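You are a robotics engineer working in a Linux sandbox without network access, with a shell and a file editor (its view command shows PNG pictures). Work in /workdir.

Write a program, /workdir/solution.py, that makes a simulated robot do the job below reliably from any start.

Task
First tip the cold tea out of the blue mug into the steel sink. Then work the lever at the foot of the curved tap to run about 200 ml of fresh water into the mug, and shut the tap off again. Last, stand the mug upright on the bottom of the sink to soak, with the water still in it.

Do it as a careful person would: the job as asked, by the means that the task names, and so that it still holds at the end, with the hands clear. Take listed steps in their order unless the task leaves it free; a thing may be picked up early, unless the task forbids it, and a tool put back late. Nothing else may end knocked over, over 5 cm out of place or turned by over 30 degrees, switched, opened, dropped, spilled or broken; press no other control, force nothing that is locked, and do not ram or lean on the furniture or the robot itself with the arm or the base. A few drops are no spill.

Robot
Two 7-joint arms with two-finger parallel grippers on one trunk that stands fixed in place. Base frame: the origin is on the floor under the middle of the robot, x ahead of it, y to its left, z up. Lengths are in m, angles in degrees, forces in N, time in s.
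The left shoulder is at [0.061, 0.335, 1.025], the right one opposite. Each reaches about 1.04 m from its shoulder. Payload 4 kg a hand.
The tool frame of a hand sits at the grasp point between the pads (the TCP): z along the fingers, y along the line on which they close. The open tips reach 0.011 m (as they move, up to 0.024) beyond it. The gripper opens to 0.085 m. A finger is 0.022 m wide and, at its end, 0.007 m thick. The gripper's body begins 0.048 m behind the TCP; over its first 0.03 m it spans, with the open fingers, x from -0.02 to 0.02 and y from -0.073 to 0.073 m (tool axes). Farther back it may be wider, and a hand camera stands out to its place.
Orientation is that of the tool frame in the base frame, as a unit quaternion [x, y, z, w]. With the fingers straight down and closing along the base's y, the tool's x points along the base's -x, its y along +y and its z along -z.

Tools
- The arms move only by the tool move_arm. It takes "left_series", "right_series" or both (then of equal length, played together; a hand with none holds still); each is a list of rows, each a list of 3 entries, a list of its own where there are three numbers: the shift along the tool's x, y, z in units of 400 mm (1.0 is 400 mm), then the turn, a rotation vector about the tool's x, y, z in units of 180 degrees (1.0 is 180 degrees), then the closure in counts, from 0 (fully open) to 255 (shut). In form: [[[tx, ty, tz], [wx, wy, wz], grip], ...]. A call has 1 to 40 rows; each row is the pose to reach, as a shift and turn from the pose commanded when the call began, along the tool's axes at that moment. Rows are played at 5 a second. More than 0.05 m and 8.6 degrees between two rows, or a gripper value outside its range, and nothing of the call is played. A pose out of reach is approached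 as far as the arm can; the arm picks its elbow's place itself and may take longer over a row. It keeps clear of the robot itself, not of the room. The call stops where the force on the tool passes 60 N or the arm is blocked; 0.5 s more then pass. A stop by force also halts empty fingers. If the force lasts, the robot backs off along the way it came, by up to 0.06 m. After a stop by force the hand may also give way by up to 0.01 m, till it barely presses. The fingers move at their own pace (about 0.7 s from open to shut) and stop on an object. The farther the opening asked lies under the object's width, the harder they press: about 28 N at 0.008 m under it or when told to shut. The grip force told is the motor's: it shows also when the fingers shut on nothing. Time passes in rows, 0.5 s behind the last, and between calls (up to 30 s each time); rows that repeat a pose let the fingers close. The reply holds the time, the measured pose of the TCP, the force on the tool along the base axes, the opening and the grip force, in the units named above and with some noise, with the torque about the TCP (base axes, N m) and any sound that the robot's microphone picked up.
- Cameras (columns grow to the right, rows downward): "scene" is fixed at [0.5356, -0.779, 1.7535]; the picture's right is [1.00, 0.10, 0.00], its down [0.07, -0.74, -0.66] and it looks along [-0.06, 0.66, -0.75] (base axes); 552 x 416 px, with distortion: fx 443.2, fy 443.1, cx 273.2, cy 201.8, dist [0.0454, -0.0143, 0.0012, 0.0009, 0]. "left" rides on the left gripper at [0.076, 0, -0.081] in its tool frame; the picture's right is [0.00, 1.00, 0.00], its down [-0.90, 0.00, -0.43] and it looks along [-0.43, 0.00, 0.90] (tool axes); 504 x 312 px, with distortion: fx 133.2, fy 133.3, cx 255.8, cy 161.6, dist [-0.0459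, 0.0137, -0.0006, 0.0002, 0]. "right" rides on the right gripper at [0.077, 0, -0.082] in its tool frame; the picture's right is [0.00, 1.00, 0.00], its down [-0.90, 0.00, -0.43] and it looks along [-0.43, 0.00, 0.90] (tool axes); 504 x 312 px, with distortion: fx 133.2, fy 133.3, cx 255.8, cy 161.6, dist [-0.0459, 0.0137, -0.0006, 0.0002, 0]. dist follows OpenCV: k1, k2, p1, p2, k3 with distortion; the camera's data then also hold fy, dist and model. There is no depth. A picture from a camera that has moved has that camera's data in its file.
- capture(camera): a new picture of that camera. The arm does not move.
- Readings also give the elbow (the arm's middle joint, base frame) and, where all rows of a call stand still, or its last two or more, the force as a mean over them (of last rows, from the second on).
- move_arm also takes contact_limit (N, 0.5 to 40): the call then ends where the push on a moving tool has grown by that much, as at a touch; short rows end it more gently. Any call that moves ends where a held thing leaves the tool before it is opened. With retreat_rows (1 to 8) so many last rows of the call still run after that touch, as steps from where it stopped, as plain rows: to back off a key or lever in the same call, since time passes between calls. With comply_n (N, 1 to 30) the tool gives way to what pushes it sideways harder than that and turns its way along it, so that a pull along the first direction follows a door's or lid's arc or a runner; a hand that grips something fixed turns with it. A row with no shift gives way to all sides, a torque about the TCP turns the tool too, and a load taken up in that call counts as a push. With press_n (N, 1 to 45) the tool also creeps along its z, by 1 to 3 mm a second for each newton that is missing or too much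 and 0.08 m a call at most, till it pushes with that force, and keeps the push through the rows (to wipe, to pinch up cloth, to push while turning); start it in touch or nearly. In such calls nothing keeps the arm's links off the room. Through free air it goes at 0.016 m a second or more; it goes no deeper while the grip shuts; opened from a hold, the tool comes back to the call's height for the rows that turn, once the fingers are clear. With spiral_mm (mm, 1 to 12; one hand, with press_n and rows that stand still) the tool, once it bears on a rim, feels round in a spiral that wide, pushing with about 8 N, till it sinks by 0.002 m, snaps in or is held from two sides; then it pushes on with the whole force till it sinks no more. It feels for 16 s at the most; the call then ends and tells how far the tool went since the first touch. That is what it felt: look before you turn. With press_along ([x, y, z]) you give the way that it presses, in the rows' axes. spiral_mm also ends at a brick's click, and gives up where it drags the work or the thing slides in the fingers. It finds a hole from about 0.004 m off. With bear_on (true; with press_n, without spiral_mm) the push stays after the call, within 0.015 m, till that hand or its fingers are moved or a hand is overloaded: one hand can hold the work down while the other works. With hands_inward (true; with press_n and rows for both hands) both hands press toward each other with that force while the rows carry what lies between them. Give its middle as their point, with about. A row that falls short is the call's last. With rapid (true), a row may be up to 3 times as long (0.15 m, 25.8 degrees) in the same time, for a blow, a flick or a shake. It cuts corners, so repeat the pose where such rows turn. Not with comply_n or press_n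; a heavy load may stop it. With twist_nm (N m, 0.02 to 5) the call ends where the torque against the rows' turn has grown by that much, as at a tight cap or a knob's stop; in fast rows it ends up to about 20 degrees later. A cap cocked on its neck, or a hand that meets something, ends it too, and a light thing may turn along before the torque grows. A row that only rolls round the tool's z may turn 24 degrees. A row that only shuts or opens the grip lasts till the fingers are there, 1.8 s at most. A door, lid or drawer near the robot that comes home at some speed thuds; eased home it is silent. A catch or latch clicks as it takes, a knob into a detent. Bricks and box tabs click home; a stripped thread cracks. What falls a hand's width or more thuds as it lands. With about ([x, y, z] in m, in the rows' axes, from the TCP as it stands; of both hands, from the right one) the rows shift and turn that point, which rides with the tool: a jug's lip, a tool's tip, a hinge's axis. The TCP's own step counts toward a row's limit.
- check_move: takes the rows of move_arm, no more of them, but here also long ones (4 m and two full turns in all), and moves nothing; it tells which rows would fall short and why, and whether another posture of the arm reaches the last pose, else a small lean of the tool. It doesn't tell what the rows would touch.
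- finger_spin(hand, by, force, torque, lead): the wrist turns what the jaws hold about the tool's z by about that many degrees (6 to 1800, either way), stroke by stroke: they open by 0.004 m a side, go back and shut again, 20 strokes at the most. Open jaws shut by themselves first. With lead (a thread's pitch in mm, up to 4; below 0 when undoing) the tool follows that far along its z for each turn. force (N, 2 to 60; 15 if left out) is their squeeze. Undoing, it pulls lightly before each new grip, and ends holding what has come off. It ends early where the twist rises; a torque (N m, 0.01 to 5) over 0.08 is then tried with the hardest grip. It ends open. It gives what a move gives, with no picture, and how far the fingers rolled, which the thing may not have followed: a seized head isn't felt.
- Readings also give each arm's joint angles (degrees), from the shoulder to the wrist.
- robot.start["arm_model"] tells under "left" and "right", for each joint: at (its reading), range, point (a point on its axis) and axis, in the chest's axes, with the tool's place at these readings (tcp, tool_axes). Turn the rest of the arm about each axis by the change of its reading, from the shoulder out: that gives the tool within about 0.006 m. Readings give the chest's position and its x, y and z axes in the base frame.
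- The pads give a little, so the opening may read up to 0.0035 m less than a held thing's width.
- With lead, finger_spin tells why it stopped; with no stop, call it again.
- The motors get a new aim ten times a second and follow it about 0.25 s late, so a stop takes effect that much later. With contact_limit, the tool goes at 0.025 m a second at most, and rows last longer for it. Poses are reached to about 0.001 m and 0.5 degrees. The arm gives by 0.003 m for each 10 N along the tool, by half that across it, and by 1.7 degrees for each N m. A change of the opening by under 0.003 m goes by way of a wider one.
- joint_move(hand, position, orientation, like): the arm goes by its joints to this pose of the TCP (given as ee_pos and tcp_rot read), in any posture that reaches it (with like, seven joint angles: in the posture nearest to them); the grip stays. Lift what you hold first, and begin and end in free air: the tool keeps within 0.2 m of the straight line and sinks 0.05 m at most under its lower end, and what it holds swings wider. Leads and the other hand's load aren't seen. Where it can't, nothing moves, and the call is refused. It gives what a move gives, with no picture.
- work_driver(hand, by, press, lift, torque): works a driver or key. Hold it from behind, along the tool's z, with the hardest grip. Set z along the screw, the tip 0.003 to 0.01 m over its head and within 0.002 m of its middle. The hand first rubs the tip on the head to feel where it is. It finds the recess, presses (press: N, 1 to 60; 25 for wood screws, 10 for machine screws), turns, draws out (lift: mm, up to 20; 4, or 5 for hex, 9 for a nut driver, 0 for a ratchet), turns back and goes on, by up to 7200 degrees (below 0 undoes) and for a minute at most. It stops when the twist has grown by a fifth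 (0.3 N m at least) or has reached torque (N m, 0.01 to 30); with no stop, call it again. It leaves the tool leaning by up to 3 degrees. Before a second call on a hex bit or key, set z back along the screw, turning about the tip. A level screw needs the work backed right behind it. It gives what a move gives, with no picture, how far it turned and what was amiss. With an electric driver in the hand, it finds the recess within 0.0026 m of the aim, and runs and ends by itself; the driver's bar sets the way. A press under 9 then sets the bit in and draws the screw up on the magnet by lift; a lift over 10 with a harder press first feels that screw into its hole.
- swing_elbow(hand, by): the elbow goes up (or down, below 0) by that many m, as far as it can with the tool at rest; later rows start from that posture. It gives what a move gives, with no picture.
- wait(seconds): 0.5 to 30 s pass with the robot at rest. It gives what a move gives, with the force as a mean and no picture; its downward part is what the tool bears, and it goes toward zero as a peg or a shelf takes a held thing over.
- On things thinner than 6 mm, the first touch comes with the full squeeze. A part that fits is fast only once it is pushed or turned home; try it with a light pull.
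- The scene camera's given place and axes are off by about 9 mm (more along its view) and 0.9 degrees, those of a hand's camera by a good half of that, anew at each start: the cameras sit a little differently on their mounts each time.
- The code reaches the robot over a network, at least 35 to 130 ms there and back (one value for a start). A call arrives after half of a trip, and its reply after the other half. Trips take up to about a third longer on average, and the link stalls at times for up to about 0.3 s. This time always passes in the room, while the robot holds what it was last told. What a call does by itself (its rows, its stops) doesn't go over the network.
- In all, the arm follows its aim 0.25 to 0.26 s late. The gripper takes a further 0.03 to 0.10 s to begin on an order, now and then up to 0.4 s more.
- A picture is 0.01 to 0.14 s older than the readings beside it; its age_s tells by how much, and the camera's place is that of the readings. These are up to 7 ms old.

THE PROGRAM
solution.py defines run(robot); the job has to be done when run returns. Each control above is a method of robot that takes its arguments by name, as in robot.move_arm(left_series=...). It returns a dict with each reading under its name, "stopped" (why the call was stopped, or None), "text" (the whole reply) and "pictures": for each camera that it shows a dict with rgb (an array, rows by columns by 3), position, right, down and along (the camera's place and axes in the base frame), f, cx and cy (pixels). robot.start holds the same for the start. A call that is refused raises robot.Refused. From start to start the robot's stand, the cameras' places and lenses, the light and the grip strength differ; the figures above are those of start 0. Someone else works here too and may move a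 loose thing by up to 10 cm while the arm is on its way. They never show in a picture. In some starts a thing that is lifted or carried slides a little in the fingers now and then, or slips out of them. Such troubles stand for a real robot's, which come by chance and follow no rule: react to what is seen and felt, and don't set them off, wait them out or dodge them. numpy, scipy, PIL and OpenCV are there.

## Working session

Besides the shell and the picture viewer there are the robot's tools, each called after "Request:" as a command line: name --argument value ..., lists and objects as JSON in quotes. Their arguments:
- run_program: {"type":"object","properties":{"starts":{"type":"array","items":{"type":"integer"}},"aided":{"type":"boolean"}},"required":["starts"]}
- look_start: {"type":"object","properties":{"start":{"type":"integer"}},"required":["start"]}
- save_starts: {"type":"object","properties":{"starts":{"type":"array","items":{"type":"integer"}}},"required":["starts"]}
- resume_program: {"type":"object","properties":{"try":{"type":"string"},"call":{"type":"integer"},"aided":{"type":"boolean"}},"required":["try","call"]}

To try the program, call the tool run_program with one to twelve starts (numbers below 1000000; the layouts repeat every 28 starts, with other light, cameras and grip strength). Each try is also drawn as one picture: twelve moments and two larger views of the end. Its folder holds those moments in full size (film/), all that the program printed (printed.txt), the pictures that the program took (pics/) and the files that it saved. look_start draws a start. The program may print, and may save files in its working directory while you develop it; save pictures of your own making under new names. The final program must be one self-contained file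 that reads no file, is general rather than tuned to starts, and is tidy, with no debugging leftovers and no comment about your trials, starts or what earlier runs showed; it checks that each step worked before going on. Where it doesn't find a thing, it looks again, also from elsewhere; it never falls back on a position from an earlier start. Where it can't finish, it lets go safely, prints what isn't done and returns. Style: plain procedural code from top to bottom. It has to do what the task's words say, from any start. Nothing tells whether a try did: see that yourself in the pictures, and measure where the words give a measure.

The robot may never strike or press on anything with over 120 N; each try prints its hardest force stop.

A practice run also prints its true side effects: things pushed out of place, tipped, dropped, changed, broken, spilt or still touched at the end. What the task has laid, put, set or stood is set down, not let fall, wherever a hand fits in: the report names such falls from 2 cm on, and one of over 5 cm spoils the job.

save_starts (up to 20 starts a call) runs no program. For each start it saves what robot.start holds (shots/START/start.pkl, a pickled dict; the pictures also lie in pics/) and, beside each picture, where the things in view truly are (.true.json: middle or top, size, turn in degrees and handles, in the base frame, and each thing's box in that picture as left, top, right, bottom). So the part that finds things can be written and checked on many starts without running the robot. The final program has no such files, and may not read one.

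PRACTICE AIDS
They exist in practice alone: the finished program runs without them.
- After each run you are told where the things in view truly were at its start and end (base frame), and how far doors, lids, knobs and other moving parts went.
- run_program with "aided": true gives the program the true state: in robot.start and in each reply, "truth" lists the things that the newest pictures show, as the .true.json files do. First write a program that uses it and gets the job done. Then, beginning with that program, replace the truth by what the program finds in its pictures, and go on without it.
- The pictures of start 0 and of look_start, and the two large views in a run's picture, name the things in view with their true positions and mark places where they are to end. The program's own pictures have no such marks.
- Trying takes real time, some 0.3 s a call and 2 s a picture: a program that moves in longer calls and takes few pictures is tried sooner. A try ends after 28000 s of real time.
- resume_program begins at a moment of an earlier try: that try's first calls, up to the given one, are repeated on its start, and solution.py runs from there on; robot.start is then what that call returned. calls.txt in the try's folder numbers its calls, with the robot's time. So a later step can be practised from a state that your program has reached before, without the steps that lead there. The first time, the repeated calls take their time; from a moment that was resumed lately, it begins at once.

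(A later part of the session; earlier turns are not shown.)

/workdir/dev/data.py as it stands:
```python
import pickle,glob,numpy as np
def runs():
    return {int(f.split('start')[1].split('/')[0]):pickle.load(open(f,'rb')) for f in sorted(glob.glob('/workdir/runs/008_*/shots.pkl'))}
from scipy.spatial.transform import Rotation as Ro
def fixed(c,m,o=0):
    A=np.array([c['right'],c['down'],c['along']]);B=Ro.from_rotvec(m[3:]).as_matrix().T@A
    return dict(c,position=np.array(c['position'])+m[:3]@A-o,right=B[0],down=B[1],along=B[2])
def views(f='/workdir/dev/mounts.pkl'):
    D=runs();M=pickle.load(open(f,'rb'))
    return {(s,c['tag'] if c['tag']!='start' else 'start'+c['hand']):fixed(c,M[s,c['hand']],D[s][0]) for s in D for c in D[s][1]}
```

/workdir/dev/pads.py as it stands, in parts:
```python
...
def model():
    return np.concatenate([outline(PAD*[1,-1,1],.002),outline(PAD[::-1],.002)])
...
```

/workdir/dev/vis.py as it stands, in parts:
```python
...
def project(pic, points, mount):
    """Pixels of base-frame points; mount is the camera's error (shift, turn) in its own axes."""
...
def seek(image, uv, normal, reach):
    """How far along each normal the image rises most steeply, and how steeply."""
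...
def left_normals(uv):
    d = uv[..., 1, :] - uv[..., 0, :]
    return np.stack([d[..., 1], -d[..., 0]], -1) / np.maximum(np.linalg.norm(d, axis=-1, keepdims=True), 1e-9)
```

View /tmp/v.png

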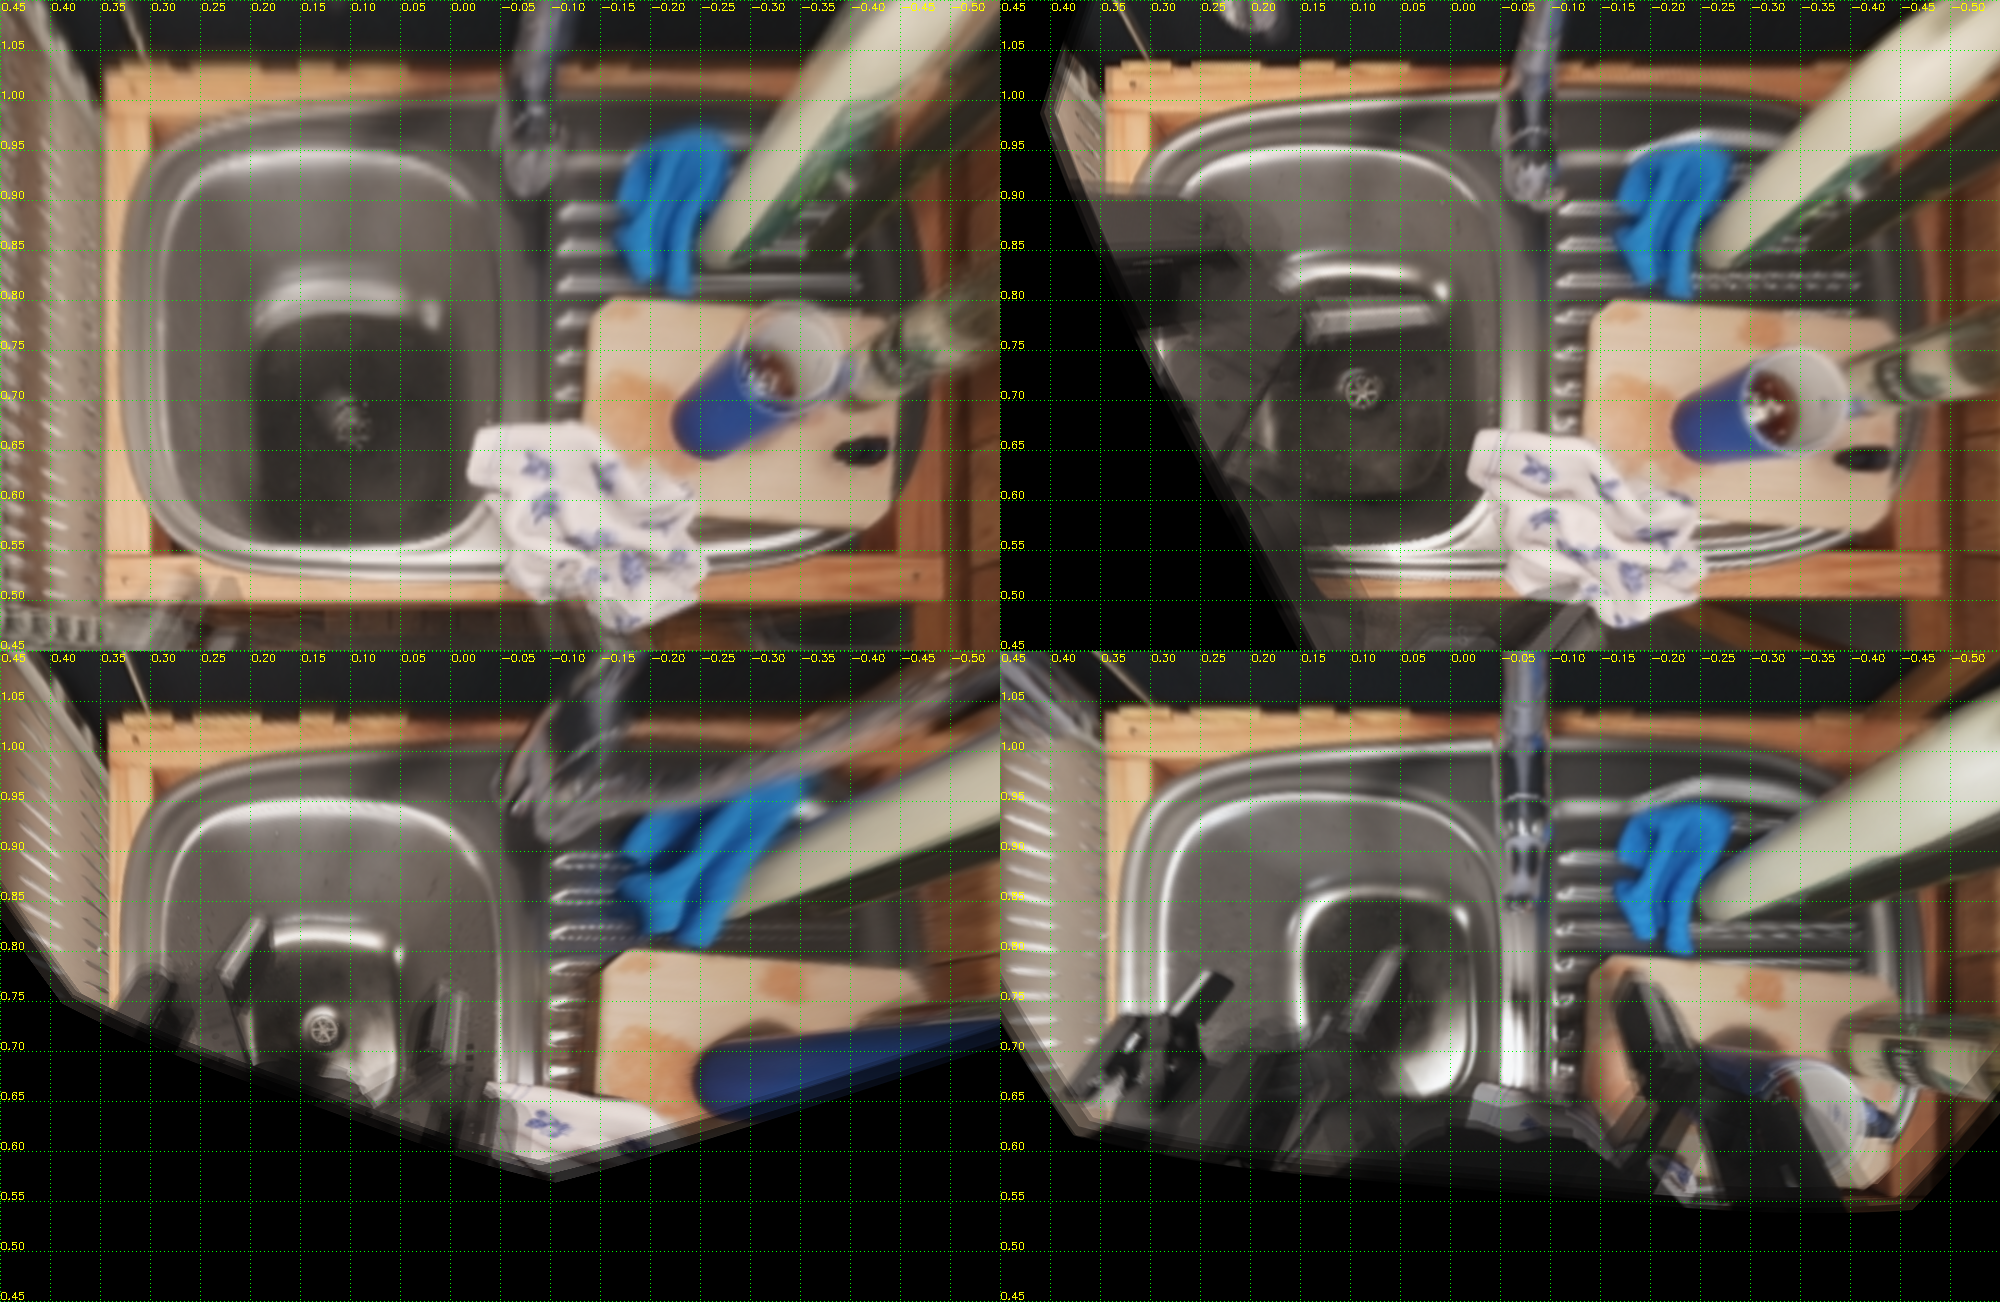

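```bash
cd /workdir; cat > dev/shape.py <<'E'
import sys;sys.path.insert(0,'/workdir/dev')
from vis import *
from data import *
import cam
from PIL import Image,ImageDraw
Z=np.zeros(6)
def chans(c):
    f=cv2.GaussianBlur(c['rgb'].astype('float32'),(0,0),.8)
    c['wood']=np.clip((f[...,0]-f[...,2])/(f.sum(2)+60),0,1)*4
    c['light']=np.log(f.mean(2)+25)
def free(uv): return (uv[:,1]<np.maximum(178,178+.75*(np.abs(uv[:,0]-256)-90)))&(uv[:,0]>3)&(uv[:,0]<500)&(uv[:,1]>3)|((np.abs(uv[:,0]-256)<30)&(uv[:,1]<240)&(uv[:,1]>3))
def pairs(f,t): return np.stack([f(t),f(t+.003)],1)
def sink(p):
    cx,cy,a,b,n,z,xf,yl,xb,zw=p
    f=lambda t:np.c_[cx+a*np.sign(np.cos(t))*np.abs(np.cos(t))/(np.abs(np.cos(t))**n+np.abs(np.sin(t))**n)**(1/n),cy-b*np.sin(t)/(np.abs(np.cos(t))**n+np.abs(np.sin(t))**n)**(1/n),z+0*t]
    rim=pairs(f,np.radians(np.arange(0,360,3.)))
    ln=lambda a,b,k:pairs(lambda t:np.array(a)+t[:,None]*(np.array(b)-a),np.linspace(0.02,.98,k))
    return np.concatenate([rim,ln([xf,.34,zw],[xf,-.03,zw],20),ln([1.02,yl,zw],[.5,yl,zw],25),ln([xb,-.3,zw],[xb,.34,zw],30)])
def tube(p,C):
    x,y,az,R,zc,end,ln,r=p
    d=np.array([np.cos(az),np.sin(az),0]);up=np.array([0,0,1.]);b=np.array([x,y,0])
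    P=[];T=[]
    for z in np.linspace(.985,zc,12): P.append(b+z*up);T.append(up)
    for a in np.linspace(0,end,26)[1:]: P.append(b+zc*up+R*(1-np.cos(a))*d+R*np.sin(a)*up);T.append(np.sin(a)*d+np.cos(a)*up)
    e=P[-1]
    for s in np.linspace(0,ln,5)[1:]: P.append(e+s*T[-1]);T.append(T[-1])
    P=np.array(P);T=np.array(T);n=np.cross(T,P-C);n/=np.linalg.norm(n,axis=1)[:,None]
    return np.concatenate([np.stack([P+r*n,P+r*n+.001*T],1),np.stack([P-r*n,P-r*n-.001*T],1)]),P
def fit(V,model,p,ch,reaches,thr,prior):
    p0=p.copy()
    for reach in reaches:
        obs=[]
        for c in V:
            uv=project(c,model(p,c),Z);n=left_normals(uv);d,s=seek(c[ch],uv[:,0],n,reach);ok=(s>thr)&free(uv[:,0])
            obs.append((c,uv[:,0]+d[:,None]*n,n,ok))
        f=lambda p:np.concatenate([((project(c,model(p,c)[:,0],Z)-t)*n).sum(1)[ok] for c,t,n,ok in obs]+[(p-p0)*prior])
        r=least_squares(f,p,loss='cauchy',f_scale=.7,x_scale='jac');p=r.x;print(p.round(4),len(r.fun),np.median(np.abs(r.fun)).round(2))
    return p,obs
def draw(cs,fn,sc=1.3,cols=3):
    W=Image.new('RGB',(int(504*sc)*cols,int(312*sc)*((len(cs)+cols-1)//cols)))
    for k,c in enumerate(cs):
        I=Image.fromarray((255*(c['rgb']/255)**.7).astype('uint8')).resize((int(504*sc),int(312*sc)),Image.BICUBIC);d=ImageDraw.Draw(I)
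        for p in (project(c,fn(c),Z)+.5)*sc: d.ellipse((p[0]-1,p[1]-1,p[0]+.5,p[1]+.5),fill='lime')
        W.paste(I,(k%cols*I.width,k//cols*I.height))
    W.save('/tmp/v.png')
if __name__=='__main__':
    np.set_printoptions(suppress=True,linewidth=150)
    V=views()
    for c in V.values(): chans(c)
    L=[c for (s,t),c in V.items() if t[0]!='s']
    ps,obs=fit(L,lambda p,c:sink(p),np.array([.765,-.073,.245,.403,4,.886,.5,.345,1.03,.88]),'wood',(4,3,2,2),.04,1)
    pt,obs=fit(L,lambda p,c:tube(p,c['position'])[0],np.array([.962,-.07,2.16,.108,1.12,np.pi,.03,.012]),'light',(8,6,4,3,2),.08,np.array([1,1,1,1,1,10,1000,1]))
    print(tube(pt,np.zeros(3))[1][-1])
    draw([V[k] for k in [(1,'L1'),(1,'L2'),(1,'L3'),(1,'L4'),(23,'R1'),(23,'R2'),(23,'R3'),(23,'R4'),(0,'L4')]],lambda c:np.r_[sink(ps)[:,0],tube(pt,c['position'])[0][:,0]])
E
python3 dev/shape.py
```

```text
[ 0.7648 -0.0715  0.2441  0.4008  3.8382  0.8842  0.4961  0.3537  1.0482  0.8766] 4859 0.91
[ 0.7652 -0.0713  0.2444  0.4014  3.8223  0.8836  0.4948  0.3555  1.0547  0.8748] 5237 0.92
[ 0.7652 -0.0714  0.2444  0.4014  3.7909  0.8836  0.4945  0.3563  1.0555  0.8744] 4783 0.82
[ 0.7654 -0.0714  0.2444  0.4016  3.7776  0.8835  0.4946  0.3566  1.0555  0.8744] 4772 0.82
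[ 0.9649 -0.0707  2.1886  0.1056  1.0636  3.139   0.0301  0.0015] 907 2.02
[ 0.9704 -0.0698  2.2572  0.1114  1.0574  3.517   0.0297 -0.0046] 1703 1.92
[ 0.9687 -0.0676  2.2573  0.1099  1.0587  3.6999  0.0299 -0.0061] 1765 1.52
[ 0.9667 -0.0668  2.2517  0.1088  1.0605  3.4856  0.0301 -0.0066] 1669 1.3
[ 0.9652 -0.0665  2.2451  0.1078  1.0618  3.4965  0.03   -0.0071] 1330 0.85
[0.84137928 0.08843726 0.99625613]
```

View /tmp/v.png

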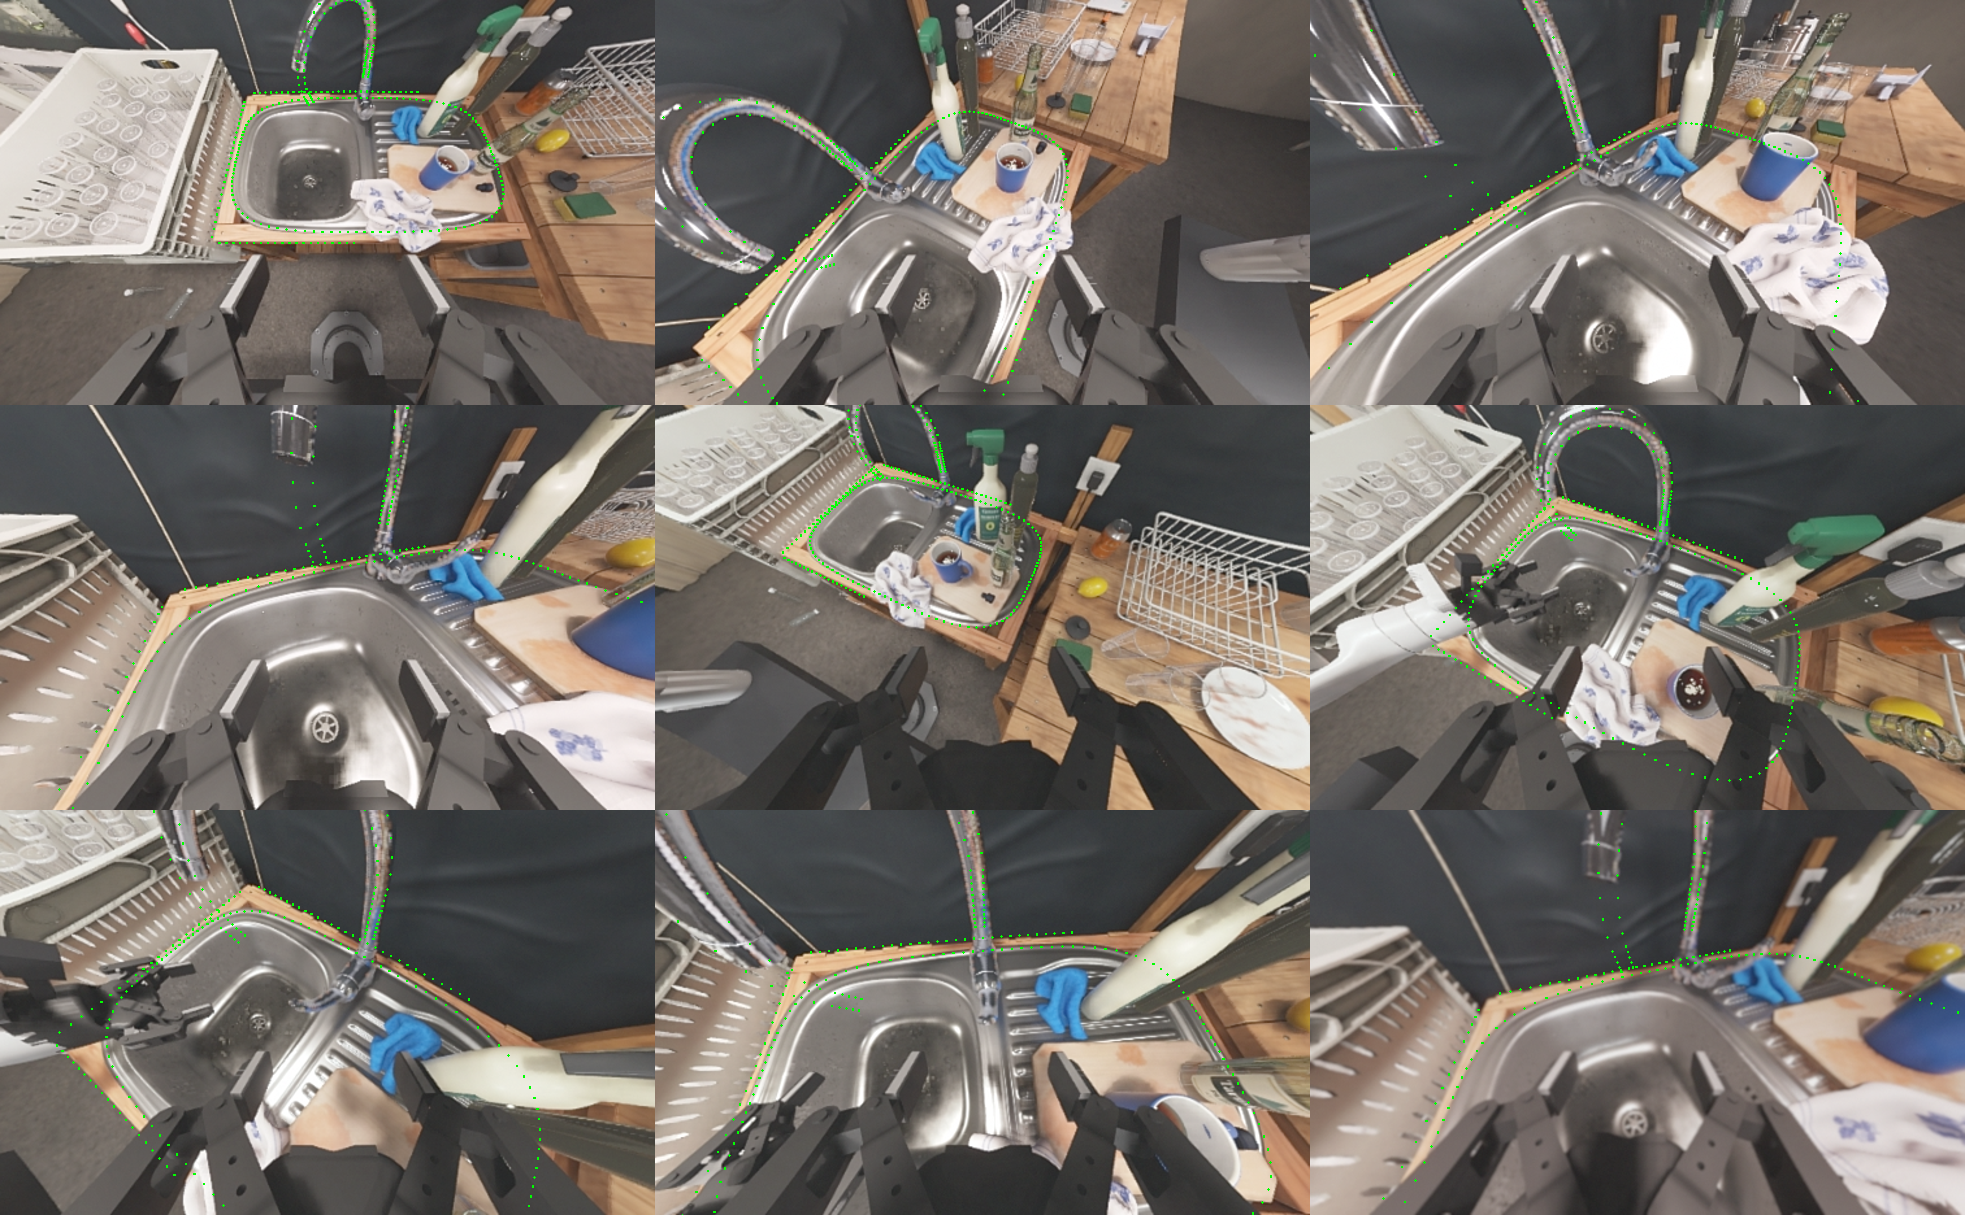

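```bash
cd /workdir; cat > dev/shape2.py <<'E'
from shape import *
import pads
def chans(c):
    f=cv2.GaussianBlur(c['rgb'].astype('float32'),(0,0),.7)
    c['wood']=(f[...,0]-f[...,2])/80
    c['light']=f.mean(2)/80
ANG=np.radians(np.arange(0,91,15.))
def sink(p):
    cx,cy,a,b,n,z,xf,yl,xb,zw=p[:10]
    def f(t):
        r=1/(np.abs(np.cos(t))**n+np.abs(np.sin(t))**n)**(1/n)*(1+p[10]*np.sin(4*t)**2+p[11]*np.sin(2*t)**2*np.cos(2*t))
        return np.c_[cx+a*np.cos(t)*r,cy-b*np.sin(t)*r,z+0*t]
    rim=pairs(f,np.radians(np.arange(0,360,3.)))
    ln=lambda a,b,k:pairs(lambda t:np.array(a)+t[:,None]*(np.array(b)-a),np.linspace(0.02,.98,k))
    return np.concatenate([rim,ln([xf,.34,zw],[xf,-.03,zw],20),ln([1.02,yl,zw],[.5,yl,zw],25),ln([xb,-.3,zw],[xb,.34,zw],30)])
def tube2(p,C):
    E,P=tube(p,C);return E[:,::-1],P
if __name__=='__main__':
    np.set_printoptions(suppress=True,linewidth=170)
    V=views()
    for c in V.values(): chans(c)
    L=[c for (s,t),c in V.items() if t[0]!='s' and t not in('R2','R3')]
    ps,obs=fit(L,lambda p,c:sink(p),np.array([.765,-.072,.244,.401,3.8,.884,.5,.345,1.03,.88,0,0]),'wood',(3,2,2),.05,1)
    # residual along the outline in mm
    E=sink(ps);res=[[] for _ in E]
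    for c,t,n,ok in obs:
        uv=project(c,E[:,0],Z);T=(E[:,1]-E[:,0]);T/=np.linalg.norm(T,axis=1)[:,None];N=np.cross([0,0,1],T)
        sc=((project(c,E[:,0]+.001*N,Z)-uv)*n).sum(1)
        for i in np.where(ok&(np.abs(sc)>.15))[0]: res[i].append(((t-uv)*n).sum(1)[i]/sc[i])
    print([(i*3,round(float(np.median(r)),1),len(r)) for i,r in enumerate(res[:120]) if len(r)>3 and i%2==0])
    L=[c for (s,t),c in V.items() if t[0]!='s']
    pt,obs=fit(L,lambda p,c:tube2(p,c['position'])[0],np.array([.962,-.07,2.2,.108,1.11,np.pi,.02,.012]),'light',(6,4,3,2,2),.04,np.array([1,1,1,1,1,100,1000,1]))
    print(tube(pt,np.zeros(3))[1][-1])
    draw([V[k] for k in [(1,'L1'),(1,'L2'),(1,'L3'),(1,'L4'),(23,'R2'),(23,'R4')]],lambda c:np.r_[sink(ps)[:,0],tube(pt,c['position'])[0][:,0]],sc=2,cols=2)
E
cd dev; python3 shape2.py
```

```text
[ 0.768  -0.0717  0.2499  0.4074  3.6905  0.882   0.4949  0.3475  1.0402  0.879  -0.0133 -0.0176] 4031 0.72
[ 0.768  -0.0718  0.2498  0.4074  3.7028  0.882   0.495   0.3494  1.0451  0.8771 -0.0136 -0.0179] 4068 0.71
[ 0.7681 -0.0718  0.2498  0.4074  3.7083  0.882   0.4949  0.3497  1.0458  0.8769 -0.0138 -0.0177] 4108 0.71
[(0, -2.9, 17), (6, 2.4, 24), (12, 3.5, 27), (18, 4.2, 36), (24, 4.7, 33), (30, 4.7, 27), (36, 0.9, 12), (42, -1.8, 14), (48, -5.5, 14), (54, -0.5, 7), (60, -4.0, 17), (66, -2.8, 24), (72, -0.8, 30), (78, 0.1, 30), (84, -0.0, 27), (90, 0.4, 19), (96, 2.3, 13), (102, 4.8, 12), (108, 3.5, 23), (114, 2.2, 25), (120, -1.1, 27), (126, -1.8, 26), (138, 2.0, 29), (144, -1.9, 30), (150, -0.5, 24), (156, 6.7, 7), (168, -4.3, 6), (186, -0.8, 10), (192, 0.4, 14), (198, 2.2, 10), (204, 2.8, 9), (210, 3.7, 8), (216, 5.0, 5), (222, 6.5, 6), (228, 5.8, 10), (234, -0.7, 10), (240, -1.0, 10), (246, -0.6, 10), (252, 0.1, 10), (258, -1.7, 9), (264, -1.8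, 12), (270, -2.3, 10), (276, -1.5, 12), (282, -0.5, 19), (288, 0.4, 20), (294, 0.5, 20), (300, 0.3, 20), (306, 0.7, 25), (312, 2.7, 24), (318, -0.2, 29), (324, -1.4, 28), (330, -1.4, 29), (336, -1.5, 32), (342, -1.4, 32), (348, -1.2, 32), (354, -1.5, 32)]
[ 0.9554 -0.0645  2.1994  0.1028  1.1102  3.1369  0.0201  0.0106] 1441 1.15
[ 0.9543 -0.0637  2.199   0.102   1.1076  3.1387  0.02    0.0103] 1486 1.03
[ 0.954  -0.0636  2.1975  0.1021  1.104   3.1407  0.02    0.0101] 1467 0.9
[ 0.9539 -0.0635  2.1971  0.1022  1.1016  3.1398  0.02    0.0101] 1391 0.76
[ 0.9538 -0.0635  2.1978  0.1023  1.0991  3.1443  0.02    0.0101] 1393 0.74
[0.83373776 0.10215987 1.07878625]
```

View /tmp/v.png

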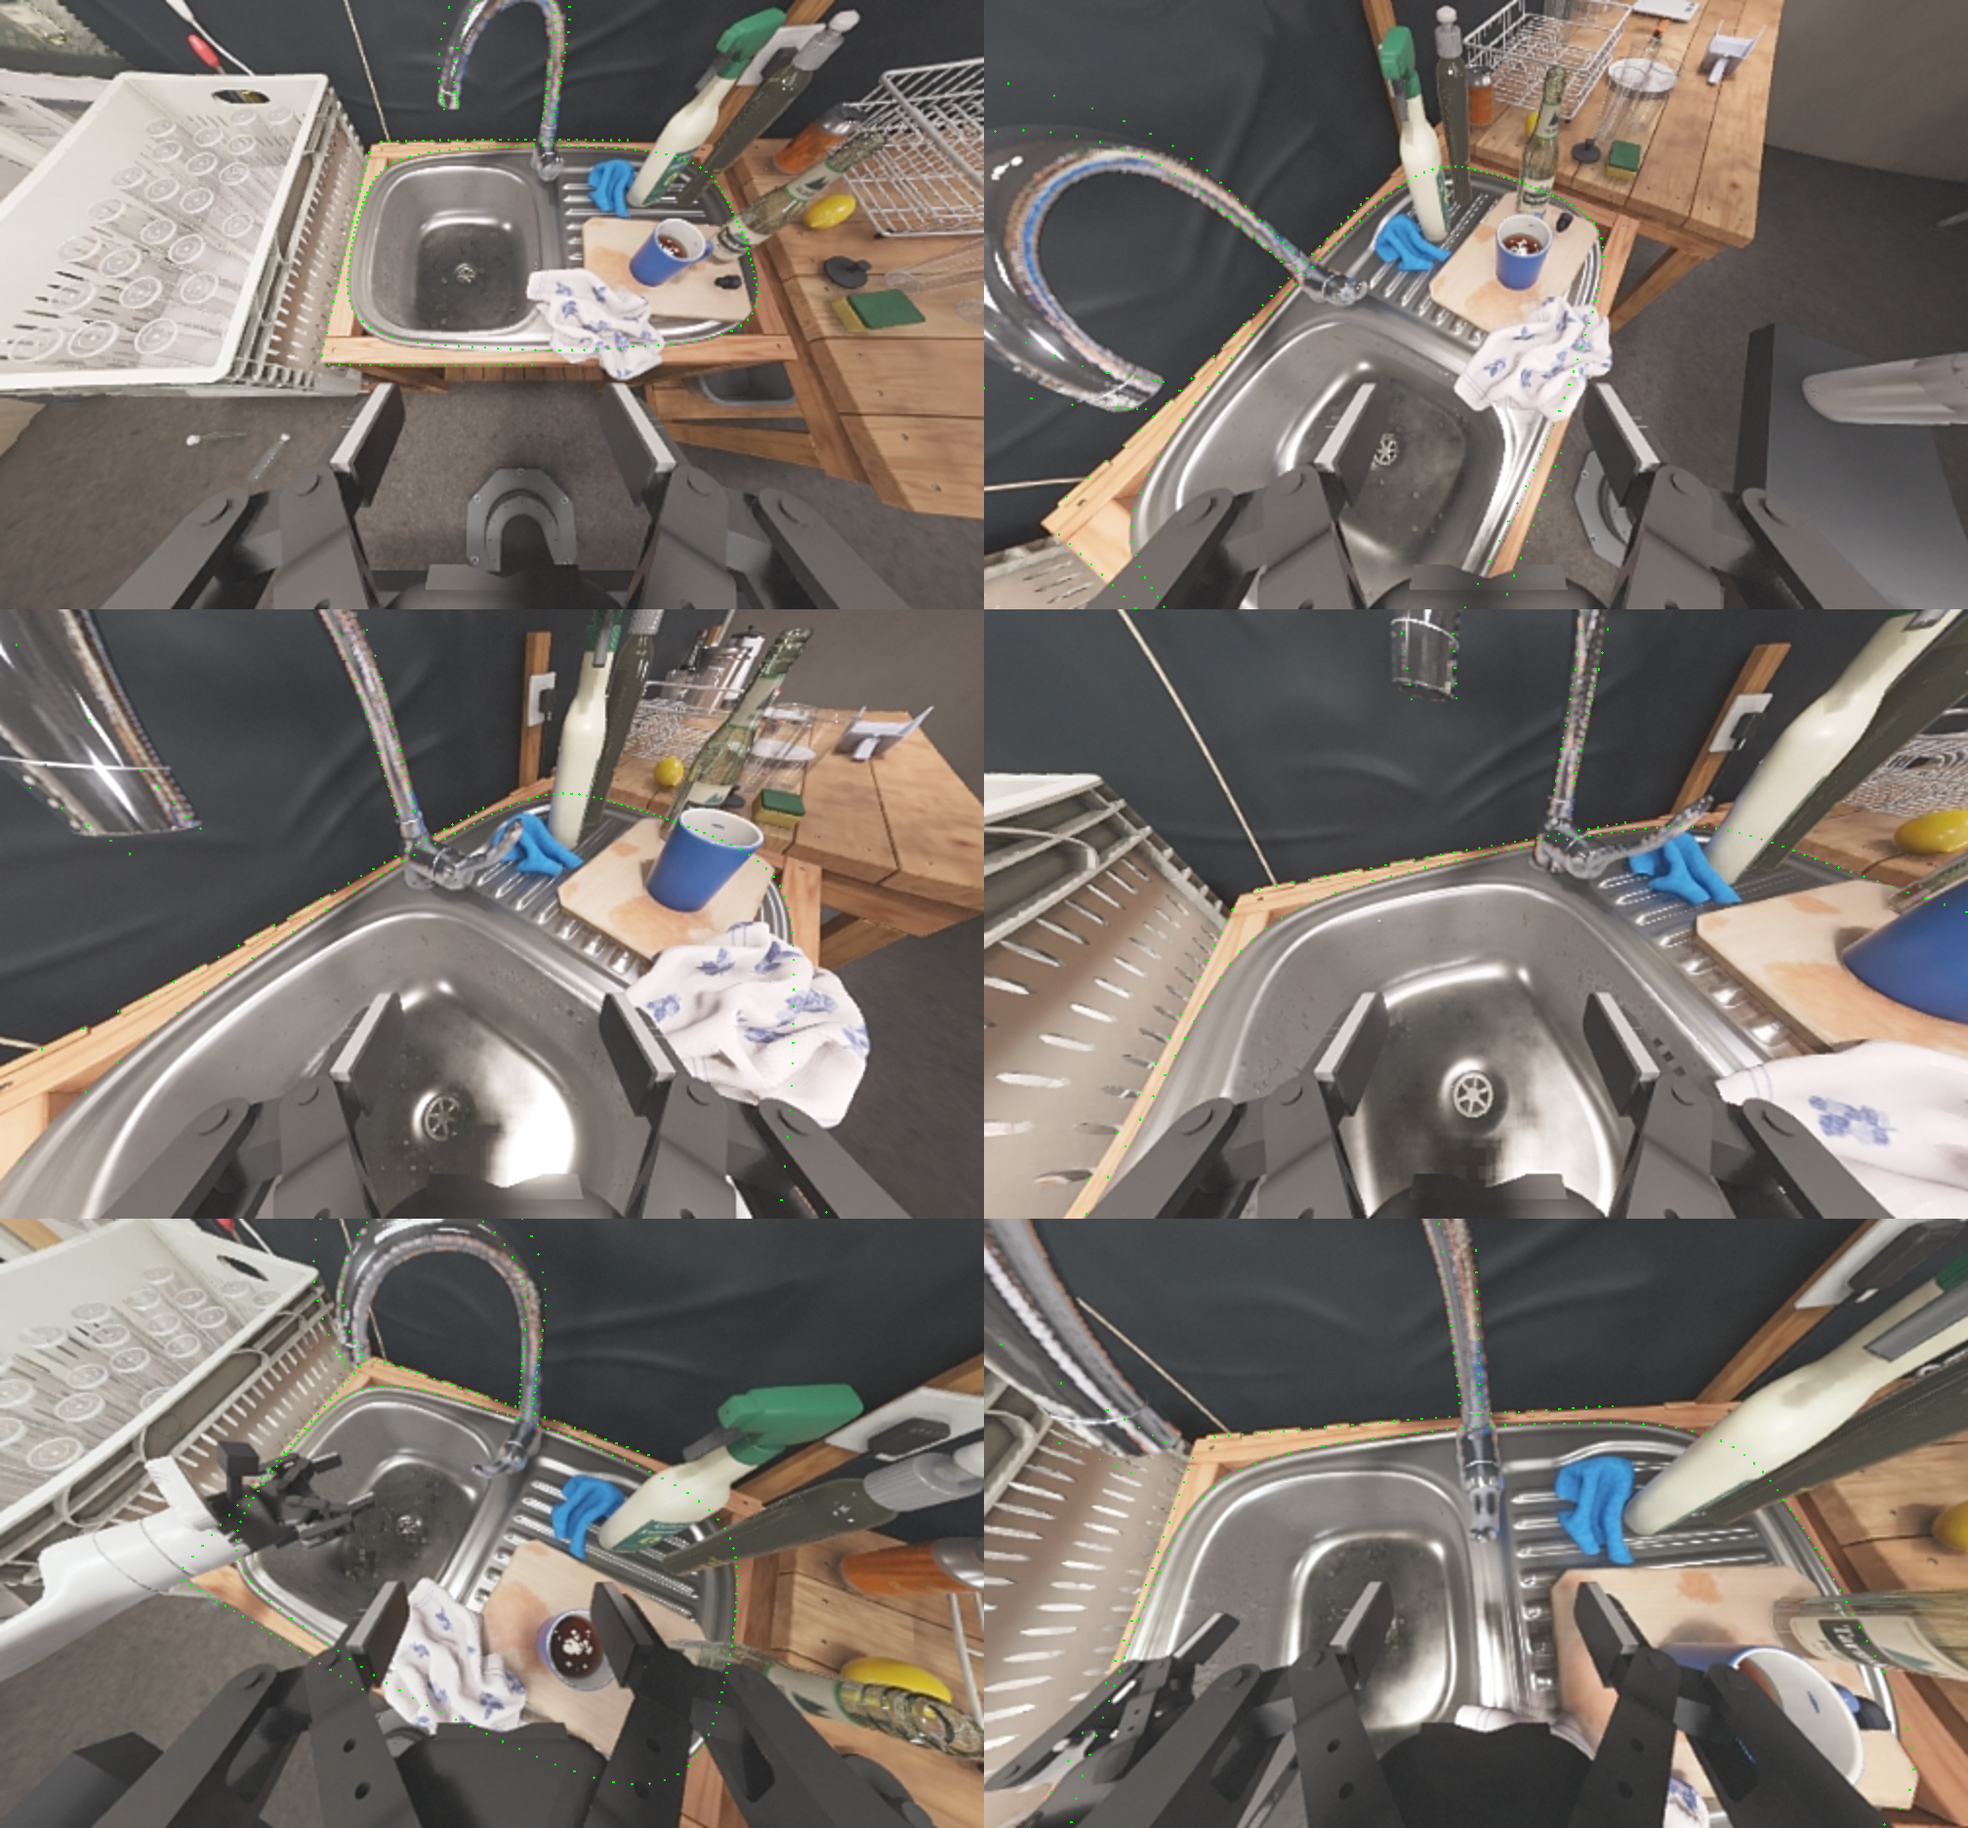

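```bash
cd /workdir && ls dev runs && cat dev/head.py && cat dev/vis.py && cat dev/pads.py
```

```text
dev:
cam.py
data.py
head.py
kin.py
mounts.pkl
pads.py
shape.py
shape2.py
sheet.py
vis.py

runs:
003_start0
004_start0
005_start2
006_start2
007_start0
007_start1
007_start10
007_start13
007_start2
007_start23
007_start3
007_start5
008_start0
008_start1
008_start10
008_start23
008_start3
import time, pickle
import numpy as np
from scipy.spatial.transform import Rotation as Ro, Slerp

STATE = {}

def note(reply):
    STATE.update({k: v for k, v in reply.items() if k != "pictures"})
    return reply

def pose(hand):
    return np.array(STATE[hand + "_ee_pos"]), Ro.from_quat(STATE[hand + "_tcp_rot"])

def aim(heading, pitch, roll=0.0):
    return Ro.from_euler("ZYZ", [heading, 90 + pitch, 180 + roll], degrees=True)

def rows_for(hand, way, grip, step, turn):
    p0, r0 = pose(hand)
    p, r, rows = p0, r0, []
    for q, s in way:
        q = np.asarray(q, float)
        d = (r.inv() * s).as_rotvec()
        n = max(1, int(np.ceil(max(np.linalg.norm(q - p) / step, np.degrees(np.linalg.norm(d)) / turn))))
        for i in range(1, n + 1):
            rows.append((p + (q - p) * i / n, r * Ro.from_rotvec(d * i / n)))
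        p, r = q, s
    return rows

def go(robot, hand, way, grip, step=0.04, turn=7.5, **kw):
    rows = rows_for(hand, way, grip, step, turn)
    for i in range(0, len(rows), 40):
        p0, r0 = pose(hand)
        ser = [[(r0.inv().apply(p - p0) / 0.4).tolist(), ((r0.inv() * r).as_rotvec() / np.pi).tolist(), int(grip)] for p, r in rows[i:i + 40]]
        out = note(robot.move_arm(**{hand + "_series": ser}, **kw))
        if out["stopped"]:
            print("STOPPED", out["stopped"])
            break
    return out

def jump(robot, hand, p, r, like):
    return note(robot.joint_move(hand=hand, position=list(map(float, p)), orientation=r.as_quat().tolist(), like=like))

def show(tag, hand):
    print(tag, STATE["time_s"], hand, STATE[hand + "_ee_pos"], "F", STATE[hand + "_force"], "M", STATE[hand + "_moment"], "o", STATE[hand + "_opening"], STATE[hand + "_grip_force"], STATE[hand + "_joint angles"])
import cv2
import numpy as np
from scipy.ndimage import map_coordinates
from scipy.optimize import least_squares
from scipy.spatial.transform import Rotation as Ro

def project(pic, points, mount):
    """Pixels of base-frame points; mount is the camera's error (shift, turn) in its own axes."""
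    axes = np.array([pic["right"], pic["down"], pic["along"]])
    q = Ro.from_rotvec(mount[3:]).inv().apply(((points - pic["position"]) @ axes.T - mount[:3]).reshape(-1, 3))
    q = q.reshape(np.shape(points))
    depth = np.maximum(q[..., 2], 0.01)
    x, y = np.clip(q[..., 0] / depth, -3, 3), np.clip(q[..., 1] / depth, -3, 3)
    k1, k2, p1, p2, k3 = pic["dist"]
    r2 = x * x + y * y
    gain = 1 + r2 * (k1 + r2 * (k2 + r2 * k3))
    u = pic["f"] * (x * gain + 2 * p1 * x * y + p2 * (r2 + 2 * x * x)) + pic["cx"]
    v = pic["fy"] * (y * gain + p1 * (r2 + 2 * y * y) + 2 * p2 * x * y) + pic["cy"]
    return np.stack([u, v], -1)

def sample(image, uv):
    return map_coordinates(image, [uv[..., 1], uv[..., 0]], order=1, cval=np.nan)

def seek(image, uv, normal, reach):
    """How far along each normal the image rises most steeply, and how steeply."""
    steps = np.arange(-reach - 1, reach + 1.01, 0.5)
    profile = sample(image, uv[:, None] + steps[:, None] * normal[:, None])
    rise = np.nan_to_num(profile[:, 2:] - profile[:, :-2], nan=0.0)
    best = np.argmax(rise[:, 1:-1], 1) + 1
    a, b, c = (rise[np.arange(len(uv)), best + k] for k in (-1, 0, 1))
    peak = (b >= a) & (b >= c) & np.isfinite(profile).all(1)
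    return steps[best + 1] + 0.25 * (a - c) / np.minimum(a - 2 * b + c, -1e-9) * peak, b * peak

def outline(corners, spacing):
    """Points along a polyline, each with a second point a little farther on."""
    corners = np.asarray(corners, float)
    pairs = []
    for a, b in zip(corners[:-1], corners[1:]):
        length = np.linalg.norm(b - a)
        n = max(1, round(length / spacing))
        for t in (np.arange(n) + 0.5) / n:
            pairs.append([a + t * (b - a), a + (t + 0.001 / length) * (b - a)])
    return np.array(pairs)

def left_normals(uv):
    d = uv[..., 1, :] - uv[..., 0, :]
    return np.stack([d[..., 1], -d[..., 0]], -1) / np.maximum(np.linalg.norm(d, axis=-1, keepdims=True), 1e-9)
import sys;sys.path.insert(0,'/workdir/dev')
from vis import *
from data import *
from PIL import Image,ImageDraw
PAD=np.array([[.011,.0425,-.024],[.011,.0425,.011],[-.011,.0425,.011],[-.011,.0425,-.024]])
def model():
    return np.concatenate([outline(PAD*[1,-1,1],.002),outline(PAD[::-1],.002)])
def calib(S,M=None,rot=False):
    M=model() if M is None else M
    g=np.array([c['rgb'].max(2) for c in S]).astype(float)
    im=np.log(cv2.GaussianBlur(g.mean(0),(0,0),.7)+10)
    c=S[1];P=Ro.from_quat(c['quat']).apply(M.reshape(-1,3)).reshape(M.shape)+c['tcp']
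    A=np.array([c['right'],c['down'],c['along']])
    r=np.arange(-.015,.0151,.0015);T=np.stack(np.meshgrid(r,r,r),-1).reshape(-1,3)
    uv=project(c,P[None]-(T@A)[:,None,None],np.zeros(6));n=left_normals(uv)
    sc=np.nan_to_num(sample(im,uv[...,0,:]+1.5*n)-sample(im,uv[...,0,:]-1.5*n)).clip(-1,.7).mean(1)
    m=np.r_[T[sc.argmax()],0,0,0]
    for reach in (3,2,2):
        uv=project(c,P,m);n=left_normals(uv);d,s=seek(im,uv[:,0],n,reach);t=uv[:,0]+d[:,None]*n;ok=s>.04
        f=lambda m:np.r_[((project(c,P[:,0],m)-t)*n).sum(1)[ok],m[3:]*(2000 if not rot else 200)]
        r=least_squares(f,m,loss='soft_l1',f_scale=.4,x_scale=.003);m=r.x
    return m,im,c,P,sc.max(),np.abs(r.fun[:-3]).mean(),ok.mean()
if __name__=='__main__':
    D=runs();W=Image.new('RGB',(660*3,480*2));out={};k=0
    for s in D:
        for h in ('left','right'):
            S=[c for c in D[s][1] if c['hand']==h]
            m,im,c,P,*q=calib(S);print(s,h,(m*1000).round(1),np.round(q,2),(calib(S[:3])[0][:3]*1000).round(1));out[s,h]=m
            if k<6:
                I=Image.fromarray((255*(np.exp(im)/265)**.7).astype('uint8')).convert('RGB').crop((146,152,366,312)).resize((660,480),Image.BICUBIC);d=ImageDraw.Draw(I)
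                for p in (project(c,P[:,0],m)-[146,152]+.5)*3: d.ellipse((p[0]-1,p[1]-1,p[0]+1,p[1]+1),fill='red')
                W.paste(I,(k%3*660,k//3*480));k+=1
    W.save('/tmp/v.png');pickle.dump(out,open('/workdir/dev/mounts.pkl','wb'))
```

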